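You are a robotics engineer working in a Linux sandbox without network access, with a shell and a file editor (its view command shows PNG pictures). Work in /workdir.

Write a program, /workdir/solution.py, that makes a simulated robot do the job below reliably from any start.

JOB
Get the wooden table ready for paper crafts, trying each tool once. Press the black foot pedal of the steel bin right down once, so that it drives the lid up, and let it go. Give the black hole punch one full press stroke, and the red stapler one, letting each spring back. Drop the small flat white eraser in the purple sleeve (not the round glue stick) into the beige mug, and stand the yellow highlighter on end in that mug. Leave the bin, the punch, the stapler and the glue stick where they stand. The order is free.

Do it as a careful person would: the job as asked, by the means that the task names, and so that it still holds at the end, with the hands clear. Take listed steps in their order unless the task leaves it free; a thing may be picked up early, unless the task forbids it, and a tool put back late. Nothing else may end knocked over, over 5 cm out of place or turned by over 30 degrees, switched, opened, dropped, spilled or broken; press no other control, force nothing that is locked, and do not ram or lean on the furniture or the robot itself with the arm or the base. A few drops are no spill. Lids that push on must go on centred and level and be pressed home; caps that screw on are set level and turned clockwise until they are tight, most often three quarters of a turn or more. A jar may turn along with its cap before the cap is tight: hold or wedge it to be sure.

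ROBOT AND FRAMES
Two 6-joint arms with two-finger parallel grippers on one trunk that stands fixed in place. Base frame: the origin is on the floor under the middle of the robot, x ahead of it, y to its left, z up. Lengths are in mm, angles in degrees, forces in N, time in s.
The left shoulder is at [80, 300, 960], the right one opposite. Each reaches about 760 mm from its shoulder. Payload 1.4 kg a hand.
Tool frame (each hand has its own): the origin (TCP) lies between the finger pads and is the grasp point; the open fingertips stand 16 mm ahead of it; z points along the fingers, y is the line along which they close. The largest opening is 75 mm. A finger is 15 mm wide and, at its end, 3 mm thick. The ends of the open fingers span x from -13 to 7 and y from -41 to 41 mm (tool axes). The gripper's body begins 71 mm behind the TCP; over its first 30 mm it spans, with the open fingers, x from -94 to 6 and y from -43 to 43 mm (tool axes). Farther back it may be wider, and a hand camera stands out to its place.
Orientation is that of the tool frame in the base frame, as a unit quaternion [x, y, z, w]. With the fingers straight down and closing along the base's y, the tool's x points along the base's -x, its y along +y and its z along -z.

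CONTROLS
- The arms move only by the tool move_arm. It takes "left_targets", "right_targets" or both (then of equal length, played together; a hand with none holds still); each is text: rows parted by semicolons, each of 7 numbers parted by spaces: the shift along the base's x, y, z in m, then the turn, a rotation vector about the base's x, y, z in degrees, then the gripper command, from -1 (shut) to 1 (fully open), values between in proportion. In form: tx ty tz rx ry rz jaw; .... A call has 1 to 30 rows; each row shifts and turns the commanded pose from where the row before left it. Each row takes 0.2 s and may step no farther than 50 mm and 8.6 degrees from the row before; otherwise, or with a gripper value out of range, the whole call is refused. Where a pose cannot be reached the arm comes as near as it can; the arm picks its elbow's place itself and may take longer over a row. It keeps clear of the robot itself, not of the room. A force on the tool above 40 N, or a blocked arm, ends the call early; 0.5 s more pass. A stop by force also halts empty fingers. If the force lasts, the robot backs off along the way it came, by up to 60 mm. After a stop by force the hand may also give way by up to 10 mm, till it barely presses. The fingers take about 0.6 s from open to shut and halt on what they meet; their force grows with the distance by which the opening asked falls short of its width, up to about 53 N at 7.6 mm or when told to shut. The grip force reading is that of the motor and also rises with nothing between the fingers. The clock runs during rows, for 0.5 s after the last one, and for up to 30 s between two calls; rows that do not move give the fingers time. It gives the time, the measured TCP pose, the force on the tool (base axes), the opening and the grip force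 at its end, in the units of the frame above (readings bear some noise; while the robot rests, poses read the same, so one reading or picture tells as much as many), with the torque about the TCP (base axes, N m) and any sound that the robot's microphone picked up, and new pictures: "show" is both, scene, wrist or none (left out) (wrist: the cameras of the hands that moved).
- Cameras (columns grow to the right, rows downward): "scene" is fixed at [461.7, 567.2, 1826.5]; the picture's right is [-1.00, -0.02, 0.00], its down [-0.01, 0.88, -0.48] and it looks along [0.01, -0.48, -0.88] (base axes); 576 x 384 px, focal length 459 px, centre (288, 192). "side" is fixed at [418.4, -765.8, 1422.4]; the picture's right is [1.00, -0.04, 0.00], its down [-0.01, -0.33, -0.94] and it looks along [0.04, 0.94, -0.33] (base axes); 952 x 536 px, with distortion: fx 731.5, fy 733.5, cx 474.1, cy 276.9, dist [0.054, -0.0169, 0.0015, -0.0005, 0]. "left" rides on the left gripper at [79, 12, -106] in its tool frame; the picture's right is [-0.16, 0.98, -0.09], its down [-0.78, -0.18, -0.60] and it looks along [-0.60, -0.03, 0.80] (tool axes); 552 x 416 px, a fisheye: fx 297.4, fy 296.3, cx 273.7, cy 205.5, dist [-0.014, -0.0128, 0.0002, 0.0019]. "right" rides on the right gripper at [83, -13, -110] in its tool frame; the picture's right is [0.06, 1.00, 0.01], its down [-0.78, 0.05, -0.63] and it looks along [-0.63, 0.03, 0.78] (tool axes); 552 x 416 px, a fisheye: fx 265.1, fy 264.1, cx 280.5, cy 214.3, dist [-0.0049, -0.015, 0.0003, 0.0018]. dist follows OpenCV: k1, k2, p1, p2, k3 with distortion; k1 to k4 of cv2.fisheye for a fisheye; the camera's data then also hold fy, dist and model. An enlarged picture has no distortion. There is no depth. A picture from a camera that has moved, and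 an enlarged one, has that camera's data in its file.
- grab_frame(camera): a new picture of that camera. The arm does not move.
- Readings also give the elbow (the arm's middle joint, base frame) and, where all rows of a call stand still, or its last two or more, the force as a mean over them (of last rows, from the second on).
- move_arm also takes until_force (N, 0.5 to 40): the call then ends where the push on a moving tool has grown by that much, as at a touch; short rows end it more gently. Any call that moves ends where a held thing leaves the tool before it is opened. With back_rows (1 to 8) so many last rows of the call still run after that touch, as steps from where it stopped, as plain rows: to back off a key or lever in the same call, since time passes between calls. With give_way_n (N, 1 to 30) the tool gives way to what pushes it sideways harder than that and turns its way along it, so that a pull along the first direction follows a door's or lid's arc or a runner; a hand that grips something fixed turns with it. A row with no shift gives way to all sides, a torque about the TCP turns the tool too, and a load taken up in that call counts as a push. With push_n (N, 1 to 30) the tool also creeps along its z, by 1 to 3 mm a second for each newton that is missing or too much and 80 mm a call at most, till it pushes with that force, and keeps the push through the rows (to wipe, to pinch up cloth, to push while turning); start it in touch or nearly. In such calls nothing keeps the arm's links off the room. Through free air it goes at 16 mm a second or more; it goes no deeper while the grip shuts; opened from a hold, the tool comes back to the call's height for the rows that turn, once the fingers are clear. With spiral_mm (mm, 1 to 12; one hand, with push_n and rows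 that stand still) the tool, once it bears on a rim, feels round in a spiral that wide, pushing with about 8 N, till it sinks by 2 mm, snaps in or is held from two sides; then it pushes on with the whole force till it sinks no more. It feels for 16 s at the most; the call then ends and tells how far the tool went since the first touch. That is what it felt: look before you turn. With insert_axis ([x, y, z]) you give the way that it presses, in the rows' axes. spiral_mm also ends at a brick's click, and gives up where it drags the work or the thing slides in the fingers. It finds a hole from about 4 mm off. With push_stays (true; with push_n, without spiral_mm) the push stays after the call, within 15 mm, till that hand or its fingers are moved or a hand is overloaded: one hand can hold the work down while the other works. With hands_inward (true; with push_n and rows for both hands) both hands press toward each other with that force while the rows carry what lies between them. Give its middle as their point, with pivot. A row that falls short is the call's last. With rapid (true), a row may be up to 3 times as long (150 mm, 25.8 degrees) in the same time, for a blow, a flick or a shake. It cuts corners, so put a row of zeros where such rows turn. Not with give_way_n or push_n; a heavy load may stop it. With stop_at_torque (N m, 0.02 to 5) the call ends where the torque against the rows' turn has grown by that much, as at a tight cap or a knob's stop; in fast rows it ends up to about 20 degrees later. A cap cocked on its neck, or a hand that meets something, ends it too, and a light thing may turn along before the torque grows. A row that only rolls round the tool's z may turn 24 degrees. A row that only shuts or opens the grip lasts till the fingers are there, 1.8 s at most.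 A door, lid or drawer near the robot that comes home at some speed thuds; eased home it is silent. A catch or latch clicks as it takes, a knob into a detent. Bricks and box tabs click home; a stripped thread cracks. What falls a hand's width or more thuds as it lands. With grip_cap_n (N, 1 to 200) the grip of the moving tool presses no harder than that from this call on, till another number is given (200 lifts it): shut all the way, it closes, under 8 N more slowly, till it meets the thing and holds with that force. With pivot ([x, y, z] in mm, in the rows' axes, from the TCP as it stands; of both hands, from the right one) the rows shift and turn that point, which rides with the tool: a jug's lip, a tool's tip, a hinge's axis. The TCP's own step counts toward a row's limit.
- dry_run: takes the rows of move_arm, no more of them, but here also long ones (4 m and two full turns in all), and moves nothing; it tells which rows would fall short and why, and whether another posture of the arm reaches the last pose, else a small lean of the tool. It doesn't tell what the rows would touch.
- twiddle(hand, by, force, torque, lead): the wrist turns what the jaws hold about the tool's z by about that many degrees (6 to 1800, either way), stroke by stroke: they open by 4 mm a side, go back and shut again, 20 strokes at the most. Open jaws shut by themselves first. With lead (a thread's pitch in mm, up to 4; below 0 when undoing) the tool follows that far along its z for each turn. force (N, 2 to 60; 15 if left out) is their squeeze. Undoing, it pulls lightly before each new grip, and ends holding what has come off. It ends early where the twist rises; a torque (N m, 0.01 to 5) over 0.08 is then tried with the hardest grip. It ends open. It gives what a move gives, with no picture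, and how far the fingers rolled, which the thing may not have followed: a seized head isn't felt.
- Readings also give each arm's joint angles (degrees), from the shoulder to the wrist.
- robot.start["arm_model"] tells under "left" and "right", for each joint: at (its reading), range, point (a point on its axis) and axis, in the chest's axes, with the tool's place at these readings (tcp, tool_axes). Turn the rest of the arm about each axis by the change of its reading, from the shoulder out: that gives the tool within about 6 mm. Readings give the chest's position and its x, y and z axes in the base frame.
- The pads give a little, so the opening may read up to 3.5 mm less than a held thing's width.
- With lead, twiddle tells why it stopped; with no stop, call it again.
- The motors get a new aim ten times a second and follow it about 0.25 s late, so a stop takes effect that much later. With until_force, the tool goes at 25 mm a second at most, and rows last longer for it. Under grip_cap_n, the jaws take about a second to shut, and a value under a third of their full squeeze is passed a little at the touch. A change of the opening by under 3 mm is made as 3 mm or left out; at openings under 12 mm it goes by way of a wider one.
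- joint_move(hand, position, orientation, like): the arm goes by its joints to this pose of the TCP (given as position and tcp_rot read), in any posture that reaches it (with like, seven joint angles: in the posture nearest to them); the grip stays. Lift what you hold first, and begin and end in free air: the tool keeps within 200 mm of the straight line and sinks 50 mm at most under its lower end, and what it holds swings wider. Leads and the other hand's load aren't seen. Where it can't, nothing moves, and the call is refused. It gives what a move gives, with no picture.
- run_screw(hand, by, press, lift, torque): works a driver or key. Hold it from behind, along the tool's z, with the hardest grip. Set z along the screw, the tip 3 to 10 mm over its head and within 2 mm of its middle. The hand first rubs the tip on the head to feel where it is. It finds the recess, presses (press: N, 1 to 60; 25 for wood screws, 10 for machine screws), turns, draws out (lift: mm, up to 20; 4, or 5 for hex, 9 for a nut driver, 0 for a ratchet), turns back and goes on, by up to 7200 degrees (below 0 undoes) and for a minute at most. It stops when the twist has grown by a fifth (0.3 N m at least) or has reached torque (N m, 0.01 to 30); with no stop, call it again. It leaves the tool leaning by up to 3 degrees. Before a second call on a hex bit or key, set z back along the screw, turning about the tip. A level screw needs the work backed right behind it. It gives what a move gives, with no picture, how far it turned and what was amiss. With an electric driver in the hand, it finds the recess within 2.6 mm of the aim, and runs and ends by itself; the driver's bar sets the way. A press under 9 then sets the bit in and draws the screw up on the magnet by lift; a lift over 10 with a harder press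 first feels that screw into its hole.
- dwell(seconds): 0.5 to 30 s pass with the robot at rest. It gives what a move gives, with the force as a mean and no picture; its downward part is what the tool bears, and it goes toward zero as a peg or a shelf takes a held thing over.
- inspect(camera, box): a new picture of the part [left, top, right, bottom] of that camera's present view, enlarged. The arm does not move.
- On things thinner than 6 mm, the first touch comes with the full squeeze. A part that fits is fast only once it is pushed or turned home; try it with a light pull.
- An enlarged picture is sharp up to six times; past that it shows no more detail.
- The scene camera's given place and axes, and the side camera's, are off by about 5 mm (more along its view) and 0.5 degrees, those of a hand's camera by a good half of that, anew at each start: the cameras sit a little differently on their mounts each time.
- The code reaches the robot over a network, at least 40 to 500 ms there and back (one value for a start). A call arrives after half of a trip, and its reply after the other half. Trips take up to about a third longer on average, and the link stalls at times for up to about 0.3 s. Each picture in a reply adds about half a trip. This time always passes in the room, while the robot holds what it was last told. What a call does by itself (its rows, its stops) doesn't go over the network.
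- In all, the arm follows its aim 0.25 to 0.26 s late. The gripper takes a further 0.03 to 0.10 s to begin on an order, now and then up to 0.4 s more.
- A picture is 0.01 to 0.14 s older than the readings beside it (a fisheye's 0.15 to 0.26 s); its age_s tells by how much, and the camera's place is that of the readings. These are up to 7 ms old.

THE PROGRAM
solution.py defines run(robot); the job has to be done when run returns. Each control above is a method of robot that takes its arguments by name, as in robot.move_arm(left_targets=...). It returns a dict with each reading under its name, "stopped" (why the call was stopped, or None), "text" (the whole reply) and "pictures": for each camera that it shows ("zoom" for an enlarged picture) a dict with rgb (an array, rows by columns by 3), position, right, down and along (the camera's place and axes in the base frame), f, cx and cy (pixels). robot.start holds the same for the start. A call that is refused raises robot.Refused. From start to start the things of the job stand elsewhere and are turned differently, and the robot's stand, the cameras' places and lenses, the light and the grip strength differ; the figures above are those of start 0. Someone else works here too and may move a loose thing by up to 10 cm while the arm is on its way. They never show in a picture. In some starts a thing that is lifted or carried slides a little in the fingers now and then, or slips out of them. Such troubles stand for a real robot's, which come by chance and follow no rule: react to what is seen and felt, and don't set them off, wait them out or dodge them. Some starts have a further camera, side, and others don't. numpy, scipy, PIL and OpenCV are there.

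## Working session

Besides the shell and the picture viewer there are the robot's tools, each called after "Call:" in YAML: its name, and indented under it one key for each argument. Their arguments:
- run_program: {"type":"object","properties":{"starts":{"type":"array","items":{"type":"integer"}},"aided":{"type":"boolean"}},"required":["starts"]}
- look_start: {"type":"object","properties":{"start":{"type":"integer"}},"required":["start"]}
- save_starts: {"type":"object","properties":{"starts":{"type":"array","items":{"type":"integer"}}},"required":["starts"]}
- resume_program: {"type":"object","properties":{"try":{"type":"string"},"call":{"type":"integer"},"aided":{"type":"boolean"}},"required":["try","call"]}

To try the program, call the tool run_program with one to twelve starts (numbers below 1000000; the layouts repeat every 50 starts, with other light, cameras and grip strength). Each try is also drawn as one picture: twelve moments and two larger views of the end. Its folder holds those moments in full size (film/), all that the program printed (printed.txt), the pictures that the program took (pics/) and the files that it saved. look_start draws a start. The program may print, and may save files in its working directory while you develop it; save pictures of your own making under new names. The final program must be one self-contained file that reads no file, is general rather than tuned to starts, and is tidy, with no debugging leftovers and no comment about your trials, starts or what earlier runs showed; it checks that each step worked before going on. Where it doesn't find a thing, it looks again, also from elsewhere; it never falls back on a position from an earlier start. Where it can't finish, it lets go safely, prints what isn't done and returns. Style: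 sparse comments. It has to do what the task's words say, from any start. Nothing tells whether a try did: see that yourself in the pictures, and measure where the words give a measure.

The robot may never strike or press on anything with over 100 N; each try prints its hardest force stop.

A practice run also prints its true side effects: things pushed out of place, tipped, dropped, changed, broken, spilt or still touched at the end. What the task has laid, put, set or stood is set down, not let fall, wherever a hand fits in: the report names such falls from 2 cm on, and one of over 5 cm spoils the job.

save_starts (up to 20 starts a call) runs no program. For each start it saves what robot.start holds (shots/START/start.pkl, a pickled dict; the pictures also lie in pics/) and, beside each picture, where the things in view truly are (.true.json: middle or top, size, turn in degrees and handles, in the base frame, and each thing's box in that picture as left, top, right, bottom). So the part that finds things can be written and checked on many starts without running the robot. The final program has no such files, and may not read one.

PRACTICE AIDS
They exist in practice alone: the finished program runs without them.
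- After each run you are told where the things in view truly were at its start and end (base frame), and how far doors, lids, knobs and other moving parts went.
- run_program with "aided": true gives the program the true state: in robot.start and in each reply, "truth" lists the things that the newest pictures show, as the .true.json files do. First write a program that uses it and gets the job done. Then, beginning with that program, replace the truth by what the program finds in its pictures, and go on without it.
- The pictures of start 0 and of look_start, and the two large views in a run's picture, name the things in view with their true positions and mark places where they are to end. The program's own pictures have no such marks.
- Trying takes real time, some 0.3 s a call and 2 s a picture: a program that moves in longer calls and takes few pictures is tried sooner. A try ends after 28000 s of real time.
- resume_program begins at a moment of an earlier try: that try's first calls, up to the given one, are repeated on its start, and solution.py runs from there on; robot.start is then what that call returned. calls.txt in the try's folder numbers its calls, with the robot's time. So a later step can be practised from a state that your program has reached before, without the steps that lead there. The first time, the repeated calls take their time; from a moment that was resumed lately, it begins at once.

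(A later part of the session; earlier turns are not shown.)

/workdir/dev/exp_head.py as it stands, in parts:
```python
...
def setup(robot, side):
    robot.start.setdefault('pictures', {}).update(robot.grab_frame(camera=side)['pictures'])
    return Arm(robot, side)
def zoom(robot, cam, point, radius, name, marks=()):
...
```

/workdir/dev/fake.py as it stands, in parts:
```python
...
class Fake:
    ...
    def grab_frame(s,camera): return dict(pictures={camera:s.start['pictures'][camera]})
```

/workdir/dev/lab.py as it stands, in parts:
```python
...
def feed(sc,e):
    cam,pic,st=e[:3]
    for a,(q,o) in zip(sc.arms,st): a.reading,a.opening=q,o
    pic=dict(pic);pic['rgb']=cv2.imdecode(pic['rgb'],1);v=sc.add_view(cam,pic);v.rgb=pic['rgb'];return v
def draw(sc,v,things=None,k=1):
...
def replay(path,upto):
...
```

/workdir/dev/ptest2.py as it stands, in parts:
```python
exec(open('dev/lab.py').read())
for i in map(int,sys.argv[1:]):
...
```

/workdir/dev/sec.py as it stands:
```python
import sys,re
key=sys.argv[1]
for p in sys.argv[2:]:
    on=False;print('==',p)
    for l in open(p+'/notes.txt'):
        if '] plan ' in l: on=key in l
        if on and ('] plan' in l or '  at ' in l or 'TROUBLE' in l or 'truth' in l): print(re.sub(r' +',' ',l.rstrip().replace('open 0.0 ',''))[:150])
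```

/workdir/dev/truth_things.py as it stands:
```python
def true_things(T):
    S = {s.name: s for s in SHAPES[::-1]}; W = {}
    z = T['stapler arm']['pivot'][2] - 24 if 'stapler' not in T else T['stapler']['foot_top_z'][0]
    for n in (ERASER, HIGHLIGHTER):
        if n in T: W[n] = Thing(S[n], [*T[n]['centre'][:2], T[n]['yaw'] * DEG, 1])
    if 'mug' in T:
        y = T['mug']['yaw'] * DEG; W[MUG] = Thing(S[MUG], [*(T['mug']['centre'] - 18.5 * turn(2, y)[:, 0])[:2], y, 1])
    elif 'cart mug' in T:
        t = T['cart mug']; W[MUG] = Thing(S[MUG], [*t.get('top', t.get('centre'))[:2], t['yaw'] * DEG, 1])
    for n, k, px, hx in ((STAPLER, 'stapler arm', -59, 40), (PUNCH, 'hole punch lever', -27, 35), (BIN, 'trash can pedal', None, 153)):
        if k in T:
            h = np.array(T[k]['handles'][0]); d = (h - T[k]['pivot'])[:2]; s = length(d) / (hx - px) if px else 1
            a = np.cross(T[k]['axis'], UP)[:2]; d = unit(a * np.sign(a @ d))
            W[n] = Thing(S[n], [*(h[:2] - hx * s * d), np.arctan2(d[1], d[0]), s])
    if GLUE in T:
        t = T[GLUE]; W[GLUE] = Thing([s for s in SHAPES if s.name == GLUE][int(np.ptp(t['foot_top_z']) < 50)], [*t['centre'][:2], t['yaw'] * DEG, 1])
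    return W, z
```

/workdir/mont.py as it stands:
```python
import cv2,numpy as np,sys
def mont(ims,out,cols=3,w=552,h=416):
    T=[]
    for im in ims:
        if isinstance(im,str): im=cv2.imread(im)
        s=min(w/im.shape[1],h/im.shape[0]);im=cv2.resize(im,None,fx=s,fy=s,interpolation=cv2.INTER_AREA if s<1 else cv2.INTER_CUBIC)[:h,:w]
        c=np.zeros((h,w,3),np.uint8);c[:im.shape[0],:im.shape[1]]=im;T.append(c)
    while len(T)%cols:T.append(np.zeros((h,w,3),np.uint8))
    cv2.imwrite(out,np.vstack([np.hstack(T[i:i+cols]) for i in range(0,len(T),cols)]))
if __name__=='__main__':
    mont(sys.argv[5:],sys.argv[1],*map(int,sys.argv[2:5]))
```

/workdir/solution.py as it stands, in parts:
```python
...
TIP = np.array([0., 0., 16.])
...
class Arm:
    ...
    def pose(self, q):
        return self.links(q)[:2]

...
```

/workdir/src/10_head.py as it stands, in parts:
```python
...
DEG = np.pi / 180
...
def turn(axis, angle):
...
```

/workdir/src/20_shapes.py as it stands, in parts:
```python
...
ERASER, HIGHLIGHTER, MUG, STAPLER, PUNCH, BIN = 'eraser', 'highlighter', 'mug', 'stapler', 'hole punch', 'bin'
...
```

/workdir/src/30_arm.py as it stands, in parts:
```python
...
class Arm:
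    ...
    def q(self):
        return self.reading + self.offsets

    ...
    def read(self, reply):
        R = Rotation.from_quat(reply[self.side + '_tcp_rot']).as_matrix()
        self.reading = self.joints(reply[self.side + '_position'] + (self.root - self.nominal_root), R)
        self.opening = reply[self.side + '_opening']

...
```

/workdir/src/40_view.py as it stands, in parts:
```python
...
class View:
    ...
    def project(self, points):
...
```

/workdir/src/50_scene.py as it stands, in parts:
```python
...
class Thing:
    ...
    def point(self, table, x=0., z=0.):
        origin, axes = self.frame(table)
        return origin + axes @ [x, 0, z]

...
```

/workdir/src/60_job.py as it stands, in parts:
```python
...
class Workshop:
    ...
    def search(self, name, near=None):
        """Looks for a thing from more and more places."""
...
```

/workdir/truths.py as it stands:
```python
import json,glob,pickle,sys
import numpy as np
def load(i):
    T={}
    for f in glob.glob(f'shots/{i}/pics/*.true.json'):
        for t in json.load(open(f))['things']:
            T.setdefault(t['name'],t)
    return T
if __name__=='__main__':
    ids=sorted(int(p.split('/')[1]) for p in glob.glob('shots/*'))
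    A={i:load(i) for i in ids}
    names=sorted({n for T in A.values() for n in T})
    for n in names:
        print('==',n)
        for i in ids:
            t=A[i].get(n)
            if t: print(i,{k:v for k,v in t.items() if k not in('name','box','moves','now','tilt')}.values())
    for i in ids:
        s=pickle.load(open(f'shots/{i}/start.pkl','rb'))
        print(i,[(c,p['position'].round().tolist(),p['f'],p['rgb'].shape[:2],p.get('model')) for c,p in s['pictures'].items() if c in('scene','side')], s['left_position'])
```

Call:
run_program:
  starts: [1,3,14,20,22,26,30,36,12,15]
  aided: true

```text
start 1: the program ran to its end; ended at 373 s after 172 calls; force stops 0; side effects: none; picture: runs/016_start1/film.png
truly, at the start (base frame, mm): trash can pedal middle [714.0, -323.0, 949.0], turned to -0.0 degrees (shut 0.0, open 6.0); hole punch lever middle [757.0, 21.0, 967.0], turned to -0.0 degrees (shut 0.0, open 16.0); stapler arm middle [617.0, -59.0, 951.0], turned to -0.0 degrees (shut 0.0, open 9.0); eraser middle [549.0, 62.0, 916.0], turned -104.0 degrees; cart mug top [693.0, 140.0, 915.0], turned 71.0 degrees; highlighter middle [594.0, 293.0, 918.0], turned -141.0 degrees; stapler middle [616.0, -58.0, 926.0], turned -64.0 degrees; mug middle [699.0, 157.0, 960.0], turned 71.0 degrees
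truly, at the end (base frame, mm): trash can pedal middle [714.0, -323.0, 949.0], turned to -0.0 degrees (shut 0.0, open 6.0); hole punch lever middle [757.0, 21.0, 967.0], turned to -0.0 degrees (shut 0.0, open 16.0); stapler arm middle [617.0, -59.0, 951.0], turned to -0.0 degrees (shut 0.0, open 9.0); eraser middle [683.0, 131.0, 946.0], turned -122.0 degrees; cart mug top [693.0, 140.0, 915.0], turned 70.0 degrees; highlighter middle [706.0, 136.0, 976.0], turned -11.0 degrees; stapler middle [616.0, -58.0, 926.0], turned -64.0 degrees; mug middle [699.0, 157.0, 960.0], turned 70.0 degrees
truly, parts that move: trash can pedal turns from 0 (shut) to 6 (open) degrees: -0 at the start, -0 to 6.5 on the way, -0 at the end; hole punch lever turns from 0 (shut) to 16 (open) degrees: -0 at the start, -0 to 16 on the way, -0 at the end; stapler arm turns from 0 (shut) to 9 (open) degrees: -0 at the start, -0 to 9 on the way, -0 at the end; trash can lid turns from 0 (shut) to 94 (open) degrees: -0 at the start, -0 to 10.4 on the way, -0 at the end
the eraser is not to be seen
Not done: putting the eraser into the mug

start 3: the program ran to its end; ended at 212 s after 134 calls; force stops 0; side effects: none; picture: runs/016_start3/film.png
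truly, at the start (base frame, mm): trash can pedal middle [626.0, -131.0, 930.0], turned to -0.0 degrees (shut 0.0, open 6.0); hole punch lever middle [712.0, 115.0, 944.0], turned to -0.0 degrees (shut 0.0, open 16.0); stapler arm middle [571.0, 41.0, 930.0], turned to -0.0 degrees (shut 0.0, open 9.0); eraser middle [507.0, 141.0, 896.0], turned -117.0 degrees; cart mug top [594.0, 285.0, 896.0], turned -47.0 degrees; highlighter middle [539.0, 432.0, 899.0], turned 63.0 degrees; mug middle [606.0, 272.0, 941.0], turned -47.0 degrees; stapler middle [571.0, 42.0, 906.0], turned -87.0 degrees; hole punch middle [717.0, 123.0, 908.0], turned -30.0 degrees; trash can middle [775.0, -120.0, 1063.0], turned -85.0 degrees
truly, at the end (base frame, mm): trash can pedal middle [626.0, -131.0, 930.0], turned to -0.0 degrees (shut 0.0, open 6.0); hole punch lever middle [712.0, 115.0, 944.0], turned to -0.0 degrees (shut 0.0, open 16.0); stapler arm middle [571.0, 41.0, 930.0], turned to -0.0 degrees (shut 0.0, open 9.0); eraser middle [603.0, 294.0, 901.0], turned 169.0 degrees; cart mug top [594.0, 285.0, 896.0], turned -47.0 degrees; highlighter middle [603.0, 267.0, 957.0], turned -23.0 degrees; mug middle [606.0, 272.0, 941.0], turned -47.0 degrees; stapler middle [571.0, 42.0, 906.0], turned -87.0 degrees
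truly, parts that move: trash can pedal turns from 0 (shut) to 6 (open) degrees: -0 at the start, -0 to 6.5 on the way, -0 at the end; hole punch lever turns from 0 (shut) to 16 (open) degrees: -0 at the start, -0 to 16 on the way, -0 at the end; stapler arm turns from 0 (shut) to 9 (open) degrees: -0 at the start, -0 to 9 on the way, -0 at the end; trash can lid turns from 0 (shut) to 94 (open) degrees: -0 at the start, -0 to 30.5 on the way, -0 at the end
Done.

start 14: the program ran to its end; ended at 283 s after 167 calls; force stops 0; side effects: none; picture: runs/016_start14/film.png
truly, at the start (base frame, mm): trash can pedal middle [664.0, -172.0, 933.0], turned to -0.0 degrees (shut 0.0, open 6.0); hole punch lever middle [701.0, 5.0, 948.0], turned to -0.0 degrees (shut 0.0, open 16.0); stapler arm middle [542.0, -48.0, 934.0], turned to -0.0 degrees (shut 0.0, open 9.0); eraser middle [510.0, 134.0, 900.0], turned 121.0 degrees; cart mug top [635.0, 139.0, 899.0], turned -13.0 degrees; highlighter middle [548.0, 239.0, 902.0], turned -165.0 degrees; mug middle [652.0, 135.0, 944.0], turned -13.0 degrees; stapler middle [541.0, -47.0, 910.0], turned -54.0 degrees; trash can middle [737.0, -303.0, 1066.0], turned -151.0 degrees; hole punch middle [711.0, 4.0, 912.0], turned -95.0 degrees
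truly, at the end (base frame, mm): trash can pedal middle [664.0, -172.0, 933.0], turned to -0.0 degrees (shut 0.0, open 6.0); hole punch lever middle [701.0, 5.0, 948.0], turned to -0.0 degrees (shut 0.0, open 16.0); stapler arm middle [542.0, -48.0, 934.0], turned to -0.0 degrees (shut 0.0, open 9.0); eraser middle [632.0, 137.0, 905.0], turned -172.0 degrees; cart mug top [635.0, 139.0, 899.0], turned -13.0 degrees; highlighter middle [637.0, 140.0, 950.0], turned -79.0 degrees; stapler middle [541.0, -47.0, 910.0], turned -54.0 degrees; mug middle [652.0, 135.0, 944.0], turned -13.0 degrees
truly, parts that move: trash can pedal turns from 0 (shut) to 6 (open) degrees: -0 at the start, -0 to 6.5 on the way, -0 at the end; hole punch lever turns from 0 (shut) to 16 (open) degrees: -0 at the start, -0 to 16 on the way, -0 at the end; stapler arm turns from 0 (shut) to 9 (open) degrees: -0 at the start, -0 to 9 on the way, -0 at the end; trash can lid turns from 0 (shut) to 94 (open) degrees: -0 at the start, -0 to 14.4 on the way, -0 at the end
Done.

start 20: the program ran to its end; ended at 236 s after 162 calls; force stops 0; side effects: none; picture: runs/016_start20/film.png
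truly, at the start (base frame, mm): trash can pedal middle [651.0, -351.0, 937.0], turned to -0.0 degrees (shut 0.0, open 6.0); hole punch lever middle [771.0, 64.0, 952.0], turned to -0.0 degrees (shut 0.0, open 16.0); stapler arm middle [613.0, -9.0, 938.0], turned to -0.0 degrees (shut 0.0, open 9.0); eraser middle [542.0, 136.0, 904.0], turned 11.0 degrees; cart mug top [728.0, 297.0, 903.0], turned -172.0 degrees; highlighter middle [586.0, 413.0, 907.0], turned 38.0 degrees; mug middle [710.0, 294.0, 948.0], turned -172.0 degrees; stapler middle [613.0, -8.0, 914.0], turned -114.0 degrees; hole punch middle [778.0, 70.0, 916.0], turned -53.0 degrees
truly, at the end (base frame, mm): trash can pedal middle [651.0, -351.0, 937.0], turned to -0.0 degrees (shut 0.0, open 6.0); hole punch lever middle [771.0, 65.0, 952.0], turned to -0.0 degrees (shut 0.0, open 16.0); stapler arm middle [613.0, -9.0, 938.0], turned to -0.0 degrees (shut 0.0, open 9.0); eraser middle [722.0, 300.0, 914.0], turned -20.0 degrees; cart mug top [728.0, 297.0, 903.0], turned -172.0 degrees; highlighter middle [719.0, 300.0, 957.0], turned 36.0 degrees; stapler middle [613.0, -8.0, 914.0], turned -114.0 degrees; mug middle [710.0, 294.0, 948.0], turned -172.0 degrees
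truly, parts that move: trash can pedal turns from 0 (shut) to 6 (open) degrees: -0 at the start, -0 to 6.5 on the way, -0 at the end; hole punch lever turns from 0 (shut) to 16 (open) degrees: -0 at the start, -0 to 16 on the way, -0 at the end; stapler arm turns from 0 (shut) to 9 (open) degrees: -0 at the start, -0 to 9 on the way, -0 at the end; trash can lid turns from 0 (shut) to 94 (open) degrees: -0 at the start, -0 to 33.6 on the way, -0 at the end
Done.

start 22: the program ran to its end; ended at 507 s after 291 calls; force stops 0; side effects: none; picture: runs/016_start22/film.png
truly, at the start (base frame, mm): trash can pedal middle [551.0, -278.0, 933.0], turned to -0.0 degrees (shut 0.0, open 6.0); hole punch lever middle [737.0, -51.0, 950.0], turned to -0.0 degrees (shut 0.0, open 16.0); stapler arm middle [588.0, -80.0, 938.0], turned to -0.0 degrees (shut 0.0, open 9.0); eraser middle [548.0, 45.0, 900.0], turned 129.0 degrees; cart mug top [618.0, 180.0, 899.0], turned -4.0 degrees; highlighter middle [718.0, 308.0, 903.0], turned -16.0 degrees; mug middle [636.0, 178.0, 944.0], turned -4.0 degrees; stapler middle [589.0, -79.0, 911.0], turned -147.0 degrees; trash can middle [692.0, -330.0, 1066.0], turned -110.0 degrees; hole punch middle [746.0, -47.0, 912.0], turned -71.0 degrees
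truly, at the end (base frame, mm): trash can pedal middle [551.0, -278.0, 933.0], turned to -0.0 degrees (shut 0.0, open 6.0); hole punch lever middle [737.0, -50.0, 950.0], turned to -0.0 degrees (shut 0.0, open 16.0); stapler arm middle [588.0, -80.0, 938.0], turned to -0.0 degrees (shut 0.0, open 9.0); eraser middle [735.0, 71.0, 900.0], turned 65.0 degrees; cart mug top [618.0, 180.0, 899.0], turned -4.0 degrees; highlighter middle [623.0, 178.0, 960.0], turned 49.0 degrees; mug middle [636.0, 178.0, 944.0], turned -4.0 degrees; stapler middle [589.0, -79.0, 911.0], turned -147.0 degrees; trash can middle [692.0, -330.0, 1066.0], turned -110.0 degrees
truly, parts that move: trash can pedal turns from 0 (shut) to 6 (open) degrees: -0 at the start, -0 to 6.5 on the way, -0 at the end; hole punch lever turns from 0 (shut) to 16 (open) degrees: -0 at the start, -0 to 16 on the way, -0 at the end; stapler arm turns from 0 (shut) to 9 (open) degrees: -0 at the start, -0 to 9 on the way, -0 at the end; trash can lid turns from 0 (shut) to 94 (open) degrees: -0 at the start, -0 to 30.4 on the way, -0 at the end
the eraser is not in the hand
the eraser is not in the hand
the eraser is not in the hand
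the eraser is not in the hand
the eraser is not in the hand
the eraser is not in the hand
no hand can get at the eraser
no hand can get at the eraser
the eraser did not get into the mug
Not done: putting the eraser into the mug

start 26: the program ran to its end; ended at 196 s after 135 calls; force stops 1, the hardest at 207 N; side effects: none; picture: runs/016_start26/film.png
truly, at the start (base frame, mm): trash can pedal middle [684.0, -456.0, 945.0], turned to -0.0 degrees (shut 0.0, open 6.0); hole punch lever middle [807.0, -114.0, 962.0], turned to -0.0 degrees (shut 0.0, open 16.0); stapler arm middle [651.0, -179.0, 947.0], turned to -0.0 degrees (shut 0.0, open 9.0); eraser middle [593.0, -82.0, 912.0], turned -177.0 degrees; cart mug top [716.0, 20.0, 911.0], turned -10.0 degrees; highlighter middle [698.0, 244.0, 915.0], turned -43.0 degrees; mug middle [734.0, 17.0, 956.0], turned -10.0 degrees
truly, at the end (base frame, mm): trash can pedal middle [684.0, -456.0, 945.0], turned to -0.0 degrees (shut 0.0, open 6.0); hole punch lever middle [807.0, -114.0, 962.0], turned to -0.0 degrees (shut 0.0, open 16.0); stapler arm middle [649.0, -194.0, 947.0], turned to -0.0 degrees (shut 0.0, open 9.0); eraser middle [730.0, 19.0, 922.0], turned -105.0 degrees; cart mug top [716.0, 20.0, 911.0], turned -10.0 degrees; highlighter middle [695.0, 33.0, 971.0], turned -16.0 degrees; stapler middle [649.0, -193.0, 922.0], turned -106.0 degrees
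truly, parts that move: trash can pedal turns from 0 (shut) to 6 (open) degrees: -0 at the start, -0 to 6.5 on the way, -0 at the end; hole punch lever turns from 0 (shut) to 16 (open) degrees: -0 at the start, -0 to -0 on the way, -0 at the end; stapler arm turns from 0 (shut) to 9 (open) degrees: -0 at the start, -0 to 8.6 on the way, -0 at the end; trash can lid turns from 0 (shut) to 94 (open) degrees: -0 at the start, -0 to 8.7 on the way, -0 at the end
no hand can get at the hole punch
no hand can get at the hole punch
no hand can get at the hole punch
the right arm stopped in row 3 (right hand): the force on the tool passed its limit at 207 N (the readings are from after the stop); the commanded pose is now the measured one
Not done: pressing the hole punch

start 30: the program ran to its end; ended at 243 s after 136 calls; force stops 0; side effects: none; picture: runs/016_start30/film.png
truly, at the start (base frame, mm): trash can pedal middle [704.0, -402.0, 944.0], turned to -0.0 degrees (shut 0.0, open 6.0); hole punch lever middle [759.0, 15.0, 960.0], turned to -0.0 degrees (shut 0.0, open 16.0); stapler arm middle [609.0, -68.0, 949.0], turned to -0.0 degrees (shut 0.0, open 9.0); eraser middle [545.0, 50.0, 911.0], turned 116.0 degrees; cart mug top [716.0, 183.0, 910.0], turned 54.0 degrees; highlighter middle [529.0, 308.0, 914.0], turned -29.0 degrees; stapler middle [610.0, -67.0, 922.0], turned -127.0 degrees; mug middle [726.0, 198.0, 955.0], turned 54.0 degrees; trash can middle [813.0, -299.0, 1078.0], turned -47.0 degrees
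truly, at the end (base frame, mm): trash can pedal middle [704.0, -402.0, 944.0], turned to -0.0 degrees (shut 0.0, open 6.0); hole punch lever middle [760.0, 15.0, 960.0], turned to -0.0 degrees (shut 0.0, open 16.0); stapler arm middle [614.0, -78.0, 949.0], turned to -0.0 degrees (shut 0.0, open 9.0); eraser middle [717.0, 188.0, 916.0], turned -180.0 degrees; cart mug top [716.0, 183.0, 910.0], turned 54.0 degrees; highlighter middle [704.0, 186.0, 966.0], turned -50.0 degrees; stapler middle [615.0, -77.0, 922.0], turned -134.0 degrees
truly, parts that move: trash can pedal turns from 0 (shut) to 6 (open) degrees: -0 at the start, -0 to 6.5 on the way, -0 at the end; hole punch lever turns from 0 (shut) to 16 (open) degrees: -0 at the start, -0 to 16 on the way, -0 at the end; stapler arm turns from 0 (shut) to 9 (open) degrees: -0 at the start, -0 to 7 on the way, -0 at the end; trash can lid turns from 0 (shut) to 94 (open) degrees: -0 at the start, -0 to 38.8 on the way, -0 at the end
Done.

start 36: the program ran to its end; ended at 225 s after 139 calls; force stops 0; side effects: none; picture: runs/016_start36/film.png
truly, at the start (base frame, mm): trash can pedal middle [571.0, -283.0, 943.0], turned to -0.0 degrees (shut 0.0, open 6.0); hole punch lever middle [772.0, 26.0, 960.0], turned to -0.0 degrees (shut 0.0, open 16.0); stapler arm middle [629.0, -42.0, 944.0], turned to -0.0 degrees (shut 0.0, open 9.0); eraser middle [549.0, 67.0, 910.0], turned 86.0 degrees; cart mug top [695.0, 164.0, 909.0], turned -133.0 degrees; highlighter middle [586.0, 254.0, 913.0], turned 111.0 degrees; stapler middle [630.0, -41.0, 920.0], turned -149.0 degrees; mug middle [683.0, 150.0, 954.0], turned -133.0 degrees; trash can middle [721.0, -275.0, 1077.0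], turned -87.0 degrees
truly, at the end (base frame, mm): trash can pedal middle [571.0, -283.0, 943.0], turned to -0.0 degrees (shut 0.0, open 6.0); hole punch lever middle [773.0, 26.0, 960.0], turned to -0.0 degrees (shut 0.0, open 16.0); stapler arm middle [629.0, -42.0, 944.0], turned to -0.0 degrees (shut 0.0, open 9.0); eraser middle [693.0, 143.0, 942.0], turned -89.0 degrees; cart mug top [695.0, 164.0, 909.0], turned -133.0 degrees; highlighter middle [710.0, 160.0, 966.0], turned -43.0 degrees; stapler middle [630.0, -41.0, 920.0], turned -149.0 degrees; trash can middle [721.0, -275.0, 1077.0], turned -87.0 degrees; mug middle [683.0, 150.0, 954.0], turned -133.0 degrees
truly, parts that move: trash can pedal turns from 0 (shut) to 6 (open) degrees: -0 at the start, -0 to 6.5 on the way, -0 at the end; hole punch lever turns from 0 (shut) to 16 (open) degrees: -0 at the start, -0 to 16 on the way, -0 at the end; stapler arm turns from 0 (shut) to 9 (open) degrees: -0 at the start, -0 to 9 on the way, -0 at the end; trash can lid turns from 0 (shut) to 94 (open) degrees: -0 at the start, -0 to 25.6 on the way, -0 at the end
Done.

start 12: the program ran to its end; ended at 257 s after 135 calls; force stops 0; side effects: none; picture: runs/016_start12/film.png
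truly, at the start (base frame, mm): trash can pedal middle [618.0, 372.0, 945.0], turned to -0.0 degrees (shut 0.0, open 6.0); hole punch lever middle [423.0, 691.0, 962.0], turned to -0.0 degrees (shut 0.0, open 16.0); stapler arm middle [366.0, 529.0, 946.0], turned to -0.0 degrees (shut 0.0, open 9.0); eraser middle [260.0, 600.0, 911.0], turned -85.0 degrees; highlighter middle [48.0, 852.0, 914.0], turned 14.0 degrees; stapler middle [364.0, 530.0, 921.0], turned -13.0 degrees; trash can middle [603.0, 522.0, 1078.0], turned 6.0 degrees; hole punch middle [433.0, 693.0, 924.0], turned -79.0 degrees
truly, at the end (base frame, mm): trash can pedal middle [618.0, 372.0, 945.0], turned to -0.0 degrees (shut 0.0, open 6.0); hole punch lever middle [423.0, 691.0, 962.0], turned to -0.0 degrees (shut 0.0, open 16.0); stapler arm middle [366.0, 529.0, 946.0], turned to -0.0 degrees (shut 0.0, open 9.0); eraser middle [252.0, 821.0, 916.0], turned -96.0 degrees; cart mug top [251.0, 813.0, 911.0], turned 162.0 degrees; highlighter middle [252.0, 812.0, 962.0], turned -6.0 degrees; stapler middle [364.0, 530.0, 921.0], turned -13.0 degrees; trash can middle [603.0, 522.0, 1078.0], turned 6.0 degrees; hole punch middle [433.0, 693.0, 924.0], turned -79.0 degrees; trash can lid middle [603.0, 521.0, 1269.0], turned to -0.0 degrees (shut 0.0, open 94.0)
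truly, parts that move: trash can pedal turns from 0 (shut) to 6 (open) degrees: -0 at the start, -0 to 6.5 on the way, -0 at the end; hole punch lever turns from 0 (shut) to 16 (open) degrees: -0 at the start, -0 to 16 on the way, -0 at the end; stapler arm turns from 0 (shut) to 9 (open) degrees: -0 at the start, -0 to 9 on the way, -0 at the end; trash can lid turns from 0 (shut) to 94 (open) degrees: -0 at the start, -0 to 25 on the way, -0 at the end
Done.

start 15: the program ran to its end; ended at 188 s after 118 calls; force stops 0; side effects: none; picture: runs/016_start15/film.png
truly, at the start (base frame, mm): trash can pedal middle [483.0, -360.0, 949.0], turned to -0.0 degrees (shut 0.0, open 6.0); hole punch lever middle [605.0, -33.0, 966.0], turned to -0.0 degrees (shut 0.0, open 16.0); stapler arm middle [443.0, -78.0, 948.0], turned to -0.0 degrees (shut 0.0, open 9.0); eraser middle [496.0, 52.0, 916.0], turned -108.0 degrees; cart mug top [568.0, 118.0, 915.0], turned 38.0 degrees; highlighter middle [535.0, 249.0, 918.0], turned 73.0 degrees; mug middle [582.0, 129.0, 960.0], turned 38.0 degrees; trash can middle [605.0, -274.0, 1082.0], turned -55.0 degrees; stapler middle [443.0, -77.0, 925.0], turned -87.0 degrees; glue stick middle [711.0, 150.0, 959.0], turned 109.0 degrees
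truly, at the end (base frame, mm): trash can pedal middle [483.0, -360.0, 949.0], turned to -0.0 degrees (shut 0.0, open 6.0); hole punch lever middle [605.0, -33.0, 966.0], turned to -0.0 degrees (shut 0.0, open 16.0); stapler arm middle [443.0, -78.0, 948.0], turned to -0.0 degrees (shut 0.0, open 9.0); eraser middle [567.0, 111.0, 921.0], turned 5.0 degrees; cart mug top [568.0, 118.0, 915.0], turned 38.0 degrees; highlighter middle [577.0, 108.0, 970.0], turned -82.0 degrees; stapler middle [443.0, -77.0, 925.0], turned -87.0 degrees; trash can middle [605.0, -274.0, 1082.0], turned -55.0 degrees; mug middle [582.0, 129.0, 960.0], turned 38.0 degrees; trash can lid middle [604.0, -274.0, 1273.0], turned to -0.0 degrees (shut 0.0, open 94.0); hole punch middle [613.0, -38.0, 928.0], turned -123.0 degrees
truly, parts that move: trash can pedal turns from 0 (shut) to 6 (open) degrees: -0 at the start, -0 to 6.5 on the way, -0 at the end; hole punch lever turns from 0 (shut) to 16 (open) degrees: -0 at the start, -0 to -0 on the way, -0 at the end; stapler arm turns from 0 (shut) to 9 (open) degrees: -0 at the start, -0 to 9 on the way, -0 at the end; trash can lid turns from 0 (shut) to 94 (open) degrees: -0 at the start, -0 to 18.3 on the way, -0 at the end
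the right arm has no free way
the right arm has no free way
the right arm has no free way
Not done: pressing the hole punch
```

```bash
cd /workdir; python3 dev/sum.py runs/016_* | cut -c1-900; python3 dev/sec.py stapler runs/016_start{26,30} | cut -c1-130
```

```text
016_start1 bin:r71t40(6.5@21.0 F[21.6, 28.4] x3 tr27.4) hol:l105t70(16.0@16.0 F[17.8, 23.4] x6 tr17.5) sta:r63t45(9.0@16.0 F[21.0, 29.0] x3 tr16.4) era:l86t22 mug:l62t65 {[103|24] shows eraser False} {[105|26] shows eraser False} {[105|26] shows eraser False} {[108|27] shows eraser False} {[113|30] find eraser False } {[113|30] find eraser False } {[118|33] find eraser False } {[122|34] find eraser False } {[126|35] find eraser False } {[131|38] find eraser False } {[134|39] find eraser False } {[138|40] find eraser False } {[142|41] find eraser False } {[142|41] TROUBLE the eraser is not to be seen} hig:l45t30 mug:l9t58 upright | Not done: putting the eraser into the mug [171
016_start12 bin:l50t31(6.5@21.0 F[28.5, 29.0] x3 tr37.) hol:l44t30(16.0@13.5 F[18.5, 29.0] x11 tr19.) sta:l22t15(9.0@18.5 F[21.0, 29.0] x5 tr18.4) {[79|18] find eraser False } {[84|21] in place eraser False } era:l53t11 mug:l47t40  [ 0.3 5.8 270. ] true [ 0.4 8.7 264. ]  hig:l57t31 mug:l29t55 lean37 | Done. [134
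016_start14 bin:r63t40(6.5@21.0 F[24.5, 29.0] x3 tr33.8) hol:l85t67(16.0@13.5 F[20.1, 26.4] x10 tr13.8) sta:r48t30(9.0@16.0 F[18.5, 29.0] x5 tr15.7) era:l65t21 mug:l57t50  [ -1.9 -0.4 190. ] true [ -2. -1.2 189. ]  hig:l109t20 {[122|28] LAY} hig:l47t30 mug:l35t52 lean39 | Done. [166
016_start15 bin:r34t18(6.5@23.5 F[28.5, 29.0] x5 tr32.5) {[44|10] TROUBLE the right arm has no free way} {[44|10] TROUBLE the right arm has no free way} {[44|10] TROUBLE the right arm has no free way} sta:r37t25(9.0@18.5 F[21.0, 29.0] x3 tr15.6) era:l78t10 mug:l47t40  [-0.3 -6.5 0. ] true [-0.4 -6.6 5. ]  hig:l65t25 mug:l25t60 lean31 | Not done: pressing the hole punch [117
016_start20 bin:r56t30(6.5@21.0 F[26.9, 29.0] x3 tr36.2) hol:l97t67(16.0@13.5 F[18.5, 25.6] x8 tr16.6) sta:l67t45(9.0@16.0 F[22.9, 29.0] x4 tr22.7) era:l68t20 mug:l63t65  [ -2.7 -3.3 340. ] true [ -6.3 3.4 340. ]  hig:l109t20 {[116|28] LAY} hig:l49t30 mug:l36t62 lean34 | Done. [161
016_start22 bin:r43t22(6.5@21.0 F[28.5, 29.0] x5 tr31.3) hol:r97t55(16.0@13.5 F[18.5, 24.4] x10 tr16.) sta:r68t40(9.0@18.5 F[22.2, 29.0] x0 tr21.1) {[86|19] in place eraser False } era:l117t32 {[97|22] TROUBLE the eraser is not in the hand} {[100|23] shows eraser False} {[102|25] shows eraser False} {[102|25] shows eraser False} {[105|26] shows eraser False} era:l179t40 {[123|32] TROUBLE the eraser is not in the hand} {[126|33] shows eraser False} {[128|35] shows eraser False} {[128|35] shows eraser False} {[131|36] shows eraser False} era:l210t35 {[150|45] TROUBLE the eraser is not in the hand} {[153|46] shows eraser False} {[155|48] shows eraser False} {[155|48] shows eraser False} {[159|49] shows eraser False} era:l234t44 {[179|57] TROUBLE the eraser is not in the hand} {[182|58] shows eraser False} {[184|60] shows eraser False} {[184|60] shows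 eraser False} {[187|61] shows eraser Fal
016_start26 bin:r71t40(6.5@21.0 F[22.3, 29.0] x4 tr31.) {[45|10] TROUBLE no hand can get at the hole punch} {[45|10] TROUBLE no hand can get at the hole punch} {[45|10] TROUBLE no hand can get at the hole punch} sta:r69t50 {[63|13] TROUBLE the right arm stopped in row 3 (right hand): the force on t} era:r90t40 {[79|19] in place mug False } {[84|22] find mug False } {[89|25] in place mug False } mug:r76t80  [ 11.8 -0.3 260. ] true [ 14.2 -1.2 255. ]  hig:l118t33 mug:l54t63 upright | Not done: pressing the hole punch [134
016_start3 bin:r59t30(6.5@21.0 F[25.7, 29.0] x5 tr32.3) hol:l75t55(16.0@16.0 F[19.6, 25.8] x10 tr19.6) sta:l46t30(9.0@16.0 F[21.0, 29.0] x6 tr19.3) era:l59t10 mug:l45t35  [ 8.9 7.8 170. ] true [ 9.6 8.5 169. ]  hig:l67t25 mug:l18t65 upright | Done. [133
016_start30 bin:r71t40(6.5@21.0 F[21.7, 28.6] x2 tr28.3) hol:l111t65(16.0@16.0 F[16.6, 21.8] x8 tr18.1) sta:r69t50(7.0@!!! F[13.5, 28.3] x7 tr13.9) era:l76t30 mug:l65t65  [ 0.6 4.7 180. ] true [ 1.9 5. 180. ]  hig:l94t31 mug:l31t63 lean26 | Done. [135
016_start36 bin:r50t32(6.5@21.0 F[28.5, 29.0] x3 tr36.7) hol:l132t70(16.0@16.0 F[17.8, 23.4] x9 tr17.3) sta:r75t46(9.0@16.0 F[21.5, 28.3] x0 tr19.2) era:l79t22 mug:l62t65  [-15.6 -14.5 210. ] true [ -4.6 -16.5 273. ]  hig:l48t21 mug:l37t59 lean25 | Done. [138
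== runs/016_start26
[49|12] plan stapler right cost 69 tilt 50 bank 0 None True [15.3 49.1 46.7 34.2 0. -0. ]
[50|12] at [-3.4 1.9 17.2] rot 0 lag 0 aimz -3 [-12.4, -3.8, -3.1] -0.0 F=[]
[51|12] at [-0.5 -2.2 11.8] rot 0 lag 0 aimz -7 [-9.5, -3.1, -2.3] -0.0 F=[]
[52|12] at [ 0.3 -1.7 7.2] rot 0 lag 0 aimz -2 [5.2, 1.1, 1.8] -0.0 F=[]
[53|12] at [ 0.8 -0.2 2.3] rot 1 lag 1 aimz 2 [6.9, 1.4, 1.5] -0.0 F=[]
[55|13] at [ 2.3 -2.6 -0.4] rot 0 lag 0 aimz -0 [7.9, 2.3, 3.0] -0.0 F=[]
[56|13] at [ 1.9 -2.6 -2.6] rot 0 lag 6 aimz -30 [-4.9, -2.2, 0.5] -0.0 F=[ 3.5 25.3]
[57|13] at [ 0.3 -0.4 -5.1] rot 0 lag 11 aimz -51 [7.9, 1.8, 7.7] 1.3 F=[ 6. 26.2]
[58|13] at [-0.6 5.3 -9.3] rot 1 lag 13 aimz -70 [-5.0, -1.2, 6.5] 2.7 F=[ 8.5 26.2]
[59|13] at [ 5.8 6.3 -16.4] rot 3 lag 17 aimz -87 [-6.8, -1.4, 8.4] 5.1 F=[11. 29.]
[60|13] at [ 10.8 7.3 -25.4] rot 3 lag 21 aimz -103 [4.4, 2.7, 14.1] 8.6 F=[13.5 29. ]
[61|13] truth stapler [652.0, -178.0, 922.0] -> [649.0, -193.0, 922.0] -106.0 0
[62|13] at [ 8.5 25.5 11.3] rot 8 lag 1 aimz 3 [-0.3, -1.0, 1.2] -0.0 F=[16. 28.6]
[63|13] at [ 5.1 29.5 -32.2] rot 11 lag 4 aimz 26 [6.5, 2.7, -1.1] -0.0 F=[]
[63|13] TROUBLE the right arm stopped in row 3 (right hand): the force on the tool passed its limit at 207 N (the readings are fro
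== runs/016_start30
[65|15] plan stapler right cost 69 tilt 50 bank 0 None True [25. 52.6 39.9 37.5 0.1 -0.1]
[66|15] at [-3. -0.5 19.1] rot 1 lag 1 aimz -5 [-1.0, -1.3, -0.2] -0.0 F=[]
[67|15] at [ 1.1 -1.6 5.8] rot 0 lag 0 aimz -3 [4.4, 1.4, 2.1] -0.0 F=[]
[68|15] at [ 2.3 -1.8 1.3] rot 0 lag 0 aimz 2 [10.2, 4.3, 2.5] -0.0 F=[]
[69|15] at [ 0.7 -0.9 1.3] rot 0 lag 0 aimz 2 [9.0, 4.9, 3.2] -0.0 F=[]
[71|16] at [0.5 1.4 1.2] rot 1 lag 1 aimz -3 [10.0, 4.3, 3.5] -0.0 F=[]
[72|16] at [-4.5 2.8 -0.8] rot 1 lag 5 aimz -30 [-3.7, -1.0, 2.3] -0.0 F=[ 3.5 24.2]
[73|16] at [-2.7 1.4 -3.1] rot 2 lag 9 aimz -52 [-10.5, -4.0, 2.5] 0.6 F=[ 6. 29.]
[74|16] at [ 1.6 3.4 -9. ] rot 1 lag 14 aimz -69 [5.1, 1.7, 10.1] 3.2 F=[ 8.5 29. ]
[75|16] at [ 2.3 7.3 -14. ] rot 2 lag 18 aimz -90 [1.7, 1.5, 10.1] 4.4 F=[11. 28.4]
[76|16] at [ 6.8 8.8 -21.2] rot 2 lag 23 aimz -106 [6.9, 3.2, 13.2] 7.0 F=[13.5 28.3]
[77|16] truth stapler [610.0, -67.0, 922.0] -> [615.0, -77.0, 922.0] -133.0 0
[79|16] at [-20.3 12.4 46.3] rot 1 lag 1 aimz 6 [2.5, 1.2, -0.2] -0.0 F=[16. 27.1]
```

```bash
cd /workdir && cat src/*.py dev/exp_head.py - > solution.py <<'E'
def run(robot):
    a = setup(robot, 'right'); p, R = a.pose(a.q)
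    for cam in ('scene', 'side'): zoom(robot, cam, p + R @ TIP, 60, cam)
    r = robot.inspect(camera='right', box=[170, 110, 390, 275]); cv2.imwrite('hand.png', r['pictures']['zoom']['rgb'][..., ::-1])
    print([t for t in robot.grab_frame(camera='scene')['truth'] if 'stapler' in t['name']])
E
```

```text
(no output)
```

Call:
resume_program:
  try: "016_start26"
  call: 60
  aided: true

```text
start 26: the program ran to its end; ended at 93 s after 7 calls; force stops 0; side effects: stapler arm is still touched; picture: runs/017_start26/film.png
truly, at the start (base frame, mm): trash can pedal middle [684.0, -456.0, 945.0], turned to -0.0 degrees (shut 0.0, open 6.0); hole punch lever middle [807.0, -114.0, 962.0], turned to -0.0 degrees (shut 0.0, open 16.0); stapler arm middle [651.0, -179.0, 947.0], turned to -0.0 degrees (shut 0.0, open 9.0); eraser middle [593.0, -82.0, 912.0], turned -177.0 degrees; cart mug top [716.0, 20.0, 911.0], turned -10.0 degrees; highlighter middle [698.0, 244.0, 915.0], turned -43.0 degrees; mug middle [734.0, 17.0, 956.0], turned -10.0 degrees
truly, at the end (base frame, mm): trash can pedal middle [684.0, -456.0, 945.0], turned to -0.0 degrees (shut 0.0, open 6.0); hole punch lever middle [807.0, -114.0, 962.0], turned to -0.0 degrees (shut 0.0, open 16.0); stapler arm middle [652.0, -178.0, 938.0], turned to 8.1 degrees (shut 0.0, open 9.0); eraser middle [593.0, -82.0, 912.0], turned -177.0 degrees; cart mug top [716.0, 20.0, 911.0], turned -10.0 degrees; highlighter middle [698.0, 244.0, 915.0], turned -43.0 degrees; stapler middle [652.0, -178.0, 922.0], turned -105.0 degrees; mug middle [734.0, 17.0, 956.0], turned -10.0 degrees; hole punch middle [814.0, -120.0, 924.0], turned -130.0 degrees; trash can middle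 [778.0, -339.0, 1079.0], turned -39.0 degrees; glue stick middle [936.0, 38.0, 952.0], turned -175.0 degrees; napkin holder middle [1048.0, -169.0, 981.0], turned 35.0 degrees; stack of napkins middle [1048.0, -169.0, 1001.0], turned 35.0 degrees; trash can lid middle [778.0, -340.0, 1269.0], turned to -0.0 degrees (shut 0.0, open 94.0)
truly, parts that move: trash can pedal turns from 0 (shut) to 6 (open) degrees: -0 at the start, -0 to 6.5 on the way, -0 at the end; hole punch lever turns from 0 (shut) to 16 (open) degrees: -0 at the start, -0 to -0 on the way, -0 at the end; stapler arm turns from 0 (shut) to 9 (open) degrees: -0 at the start, -0 to 8.6 on the way, 8.1 at the end; trash can lid turns from 0 (shut) to 94 (open) degrees: -0 at the start, -0 to 8.7 on the way, -0 at the end
[{'name': 'stapler arm', 'centre': [652.0, -178.0, 938.0], 'handles': [[663.0, -137.0, 947.0]], 'moves': 'turns', 'axis': [-0.97, 0.25, 0.0], 'pivot': [637.0, -234.0, 930.0], 'now': 8.1, 'shut_open': [0.0, 9.0]}, {'name': 'stapler', 'centre': [652.0, -178.0, 922.0], 'size': [148.0, 37.0, 31.0], 'yaw': -105.0, 'tilt': 0, 'foot_top_z': [906.0, 938.0]}]
```

```bash
cd /workdir && python3 mont.py view/a.png 3 640 440 runs/017_start26/{scene,side,hand}.png
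```

```text
(no output)
```

View /workdir/view/a.png

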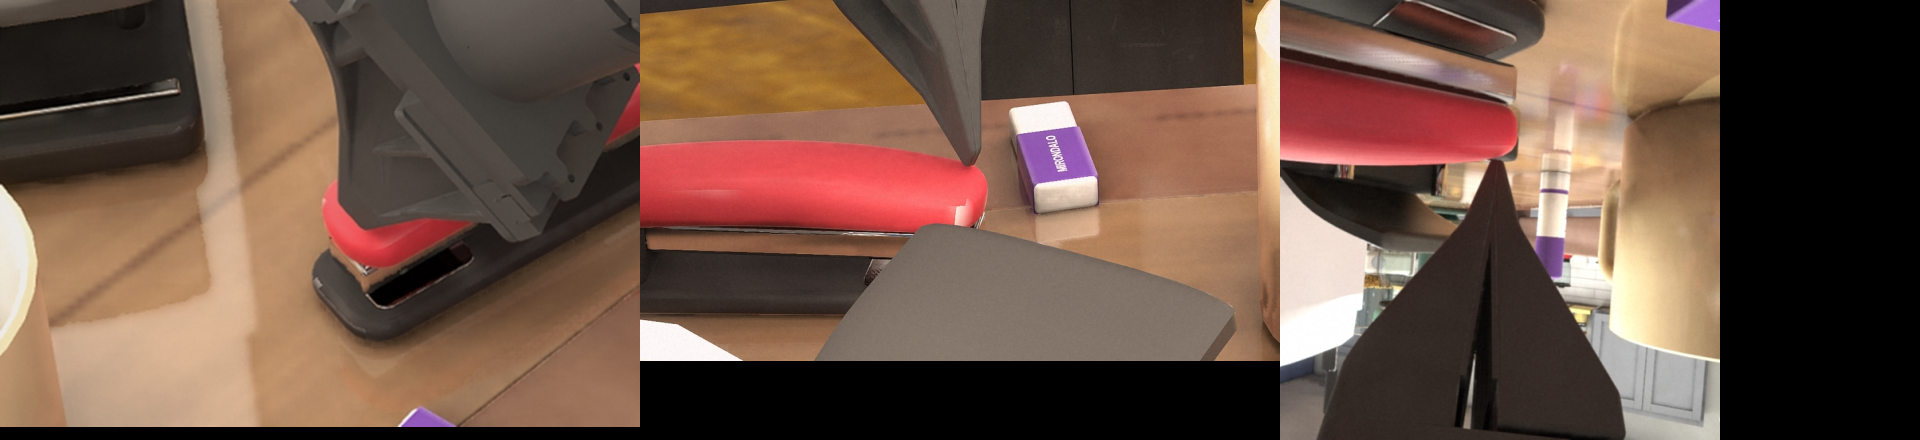

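```bash
cd /workdir && cat > dev/drift.py <<'E'
import sys,re,glob,numpy as np
key=sys.argv[1]
for p in sys.argv[2:]:
    on=False;rows=[];yaw=0
    for l in open(p+'/notes.txt'):
        m=re.search(r'find .*'+key+r' \[(.*?)\]',l)
        if m: yaw=np.degrees(float(m[1].split()[2]))
        if '] plan ' in l:
            on=key in l
            if on: q=np.array(l.split('[')[-1].strip(' ]\n').split(),float);h=f"t{re.search(r'tilt (.*?) ',l)[1]} h{(q[0]-yaw+180)%360-180:4.0f} roll{q[5]:4.0f}"
        m=re.search(r'at \[(.*?)\].*F=\[(.+?)\]',l)
        if on and m: rows.append(np.array(m[1].split(),float))
    if rows: print(p[5:].ljust(12),h,*[f'{r[0]:.0f},{r[1]:.0f}' for r in rows])
E
python3 dev/drift.py stapler runs/016*; python3 dev/drift.py punch runs/016*; python3 dev/drift.py bin runs/016*
```

```text
016_start1   t45 h -86 roll   0 -0,-2 -1,-1 -0,-0 0,1 2,2 2,2 3,3 3,4
016_start12  t15 h-122 roll  -0 -0,0 1,-0 1,0 2,0 3,1 4,0 4,0 5,1
016_start14  t30 h -90 roll -27 1,1 1,1 2,1 4,1 5,2 5,3 5,3
016_start15  t25 h -56 roll  -0 1,1 0,1 1,1 1,1 2,1 2,2 2,2 3,4
016_start20  t45 h -91 roll -28 -0,-1 0,2 1,2 2,3 3,4 4,4 3,5 4,5 4,6
016_start22  t40 h  -6 roll -71 2,1 1,1 2,2 2,1 2,1 2,-0 1,2 0,-0 0,0
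016_start26  t50 h -59 roll  -0 2,-3 0,-0 -1,5 6,6 11,7 8,26
016_start3   t30 h-113 roll -14 1,2 1,2 3,2 3,3 5,2 6,4 6,4 6,6
016_start30  t50 h -27 roll  -0 -4,3 -3,1 2,3 2,7 7,9 -20,12
016_start36  t46 h   5 roll -84 -1,2 -0,2 0,3 0,3 0,4 1,5 -0,6 -0,6 0,6
016_start1   t70 h-177 roll  43 -1,1 1,1 2,0 3,1 5,1 6,1 6,2
016_start12  t30 h-139 roll  -0 0,-2 2,-2 5,-2 7,-1 10,-2 10,-1 11,-1
016_start14  t67 h 149 roll  26 1,0 2,-1 4,0 7,-0 8,-0 9,-0 10,-1 10,-1
016_start20  t67 h 134 roll -85 1,-0 3,-0 4,-0 6,-1 7,-1 7,-1 8,-2
016_start22  t55 h 175 roll  72 -0,-0 2,0 4,0 7,-0 9,-1 10,0 10,-1
016_start3   t55 h 101 roll  -0 -1,0 -2,-0 -0,-1 0,-2 3,-2 11,-1 9,-1 10,1
016_start30  t65 h  97 roll -60 2,3 4,1 5,-1 7,-1 8,-1 10,-2 8,-2
016_start36  t70 h 128 roll  28 1,5 2,4 4,3 7,4 7,3 9,3 9,2
016_start1   t40 h 151 roll -86 -0,2 -1,1 0,1 1,0 2,2 1,-0 2,-0 3,-2 3,-2
016_start12  t31 h  84 roll  38 1,1 3,1 1,1 1,0 2,-0 3,-1 2,-1 2,-1 1,-3 3,-4 3,-3
016_start14  t40 h-104 roll -42 2,0 1,1 3,1 1,2 3,2 3,3 2,3 3,5 4,5 3,5
016_start15  t18 h 130 roll  50 1,1 1,1 1,1 1,1 2,1 2,1 2,1 2,-0 4,0 4,0 5,-1
016_start20  t30 h 126 roll  70 -1,-0 -2,-1 -0,1 -1,-2 0,-1 1,-1 0,-2 1,-2 2,-2 3,-3 3,-3
016_start22  t22 h-149 roll -66 -0,-0 0,-1 0,-0 1,0 2,-1 2,1 2,0 3,-1 4,0 5,0 5,0
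016_start26  t40 h 112 roll  86 -0,-1 0,-1 -0,-2 1,-2 2,-3 1,-3 1,-4 2,-4 4,-4
016_start3   t30 h-162 roll -86 -0,-0 0,-1 0,-0 2,-0 2,-1 2,1 3,-1 4,1 5,-0 5,2
016_start30  t40 h 123 roll  86 -1,-0 0,0 0,-0 1,-1 0,-2 2,-1 2,-2 2,-2 2,-3
016_start36  t32 h 166 roll  62 0,0 -0,1 0,2 0,1 0,1 1,1 2,1 1,3 3,3 3,4 3,4
```

```bash
cd /workdir && grep -h -E "find stap|in place stap" runs/016_start{26,30}/notes.txt; cat > /tmp/t.py <<'E'
exec(open('dev/lab.py').read())
ims=[]
for path,i in (('runs/016_start26',12),('runs/016_start30',15),('runs/016_start1',15)):
    sc,L=replay(path,i);v=feed(sc,L['views'][i]);a=v.arm;p,R=a.pose(a.q);t=sc.things[STAPLER]
    print(path,(p+R@[7,0,14]-t.point(sc.table))@turn(2,t.place[2]),'scale',round(t.place[3],3),'mount',sc.state[sc.mount_columns[a.side]][:3],a.offsets/DEG,a.root,L['truth']['stapler']['size'])
    c=(3*v.project(p+R@TIP)).astype(int);ims.append(draw(sc,v,k=3)[max(c[1]-330,0):c[1]+130,c[0]-320:c[0]+320])
mont(ims,'view/a.png',3,640,460)
E
python3 /tmp/t.py
```

```text
[22|7] find stapler [ 656.2 -179.7    1.3    1. ] err(4,-2,-0,0)
[49|12] in place stapler True {'sta': 2, 'hig': 2, 'era': 2, 'mug': 1, 'hol': 2, 'bin': 0, 'glu': 2} err(2,-1,0,0)
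[22|7] find stapler [612.5 -67.    0.9   1.1] err(2,0,8,0)
[65|15] in place stapler True {'sta': 2, 'hig': 2, 'era': 2, 'mug': 1, 'hol': 2, 'bin': 0, 'glu': 2, 'nap': 2} err(-1,-1,1,-0)
runs/016_start26 [48.7  0.6 61. ] scale 0.989 mount [-0.6  1.1  1.8] [ 0.4  0.3 -0.3 -0.9 -1.8  3. ] [  56.6 -299.5  960.1] [148.0, 37.0, 31.0]
runs/016_start30 [51.2 -0.3 64.1] scale 1.052 mount [-2.1  1.1 -4.2] [ 0.1  0.3 -0.2  0.5 -1.   0.6] [  60.3 -298.2  962. ] [159.0, 40.0, 34.0]
runs/016_start1 [47.9 -0.1 66.6] scale 0.988 mount [-0.2  2.2  4.5] [ 0.2  0.4 -0.3  0.1 -0.3 -1.5] [  58.5 -300.2  962.4] [150.0, 38.0, 32.0]
```

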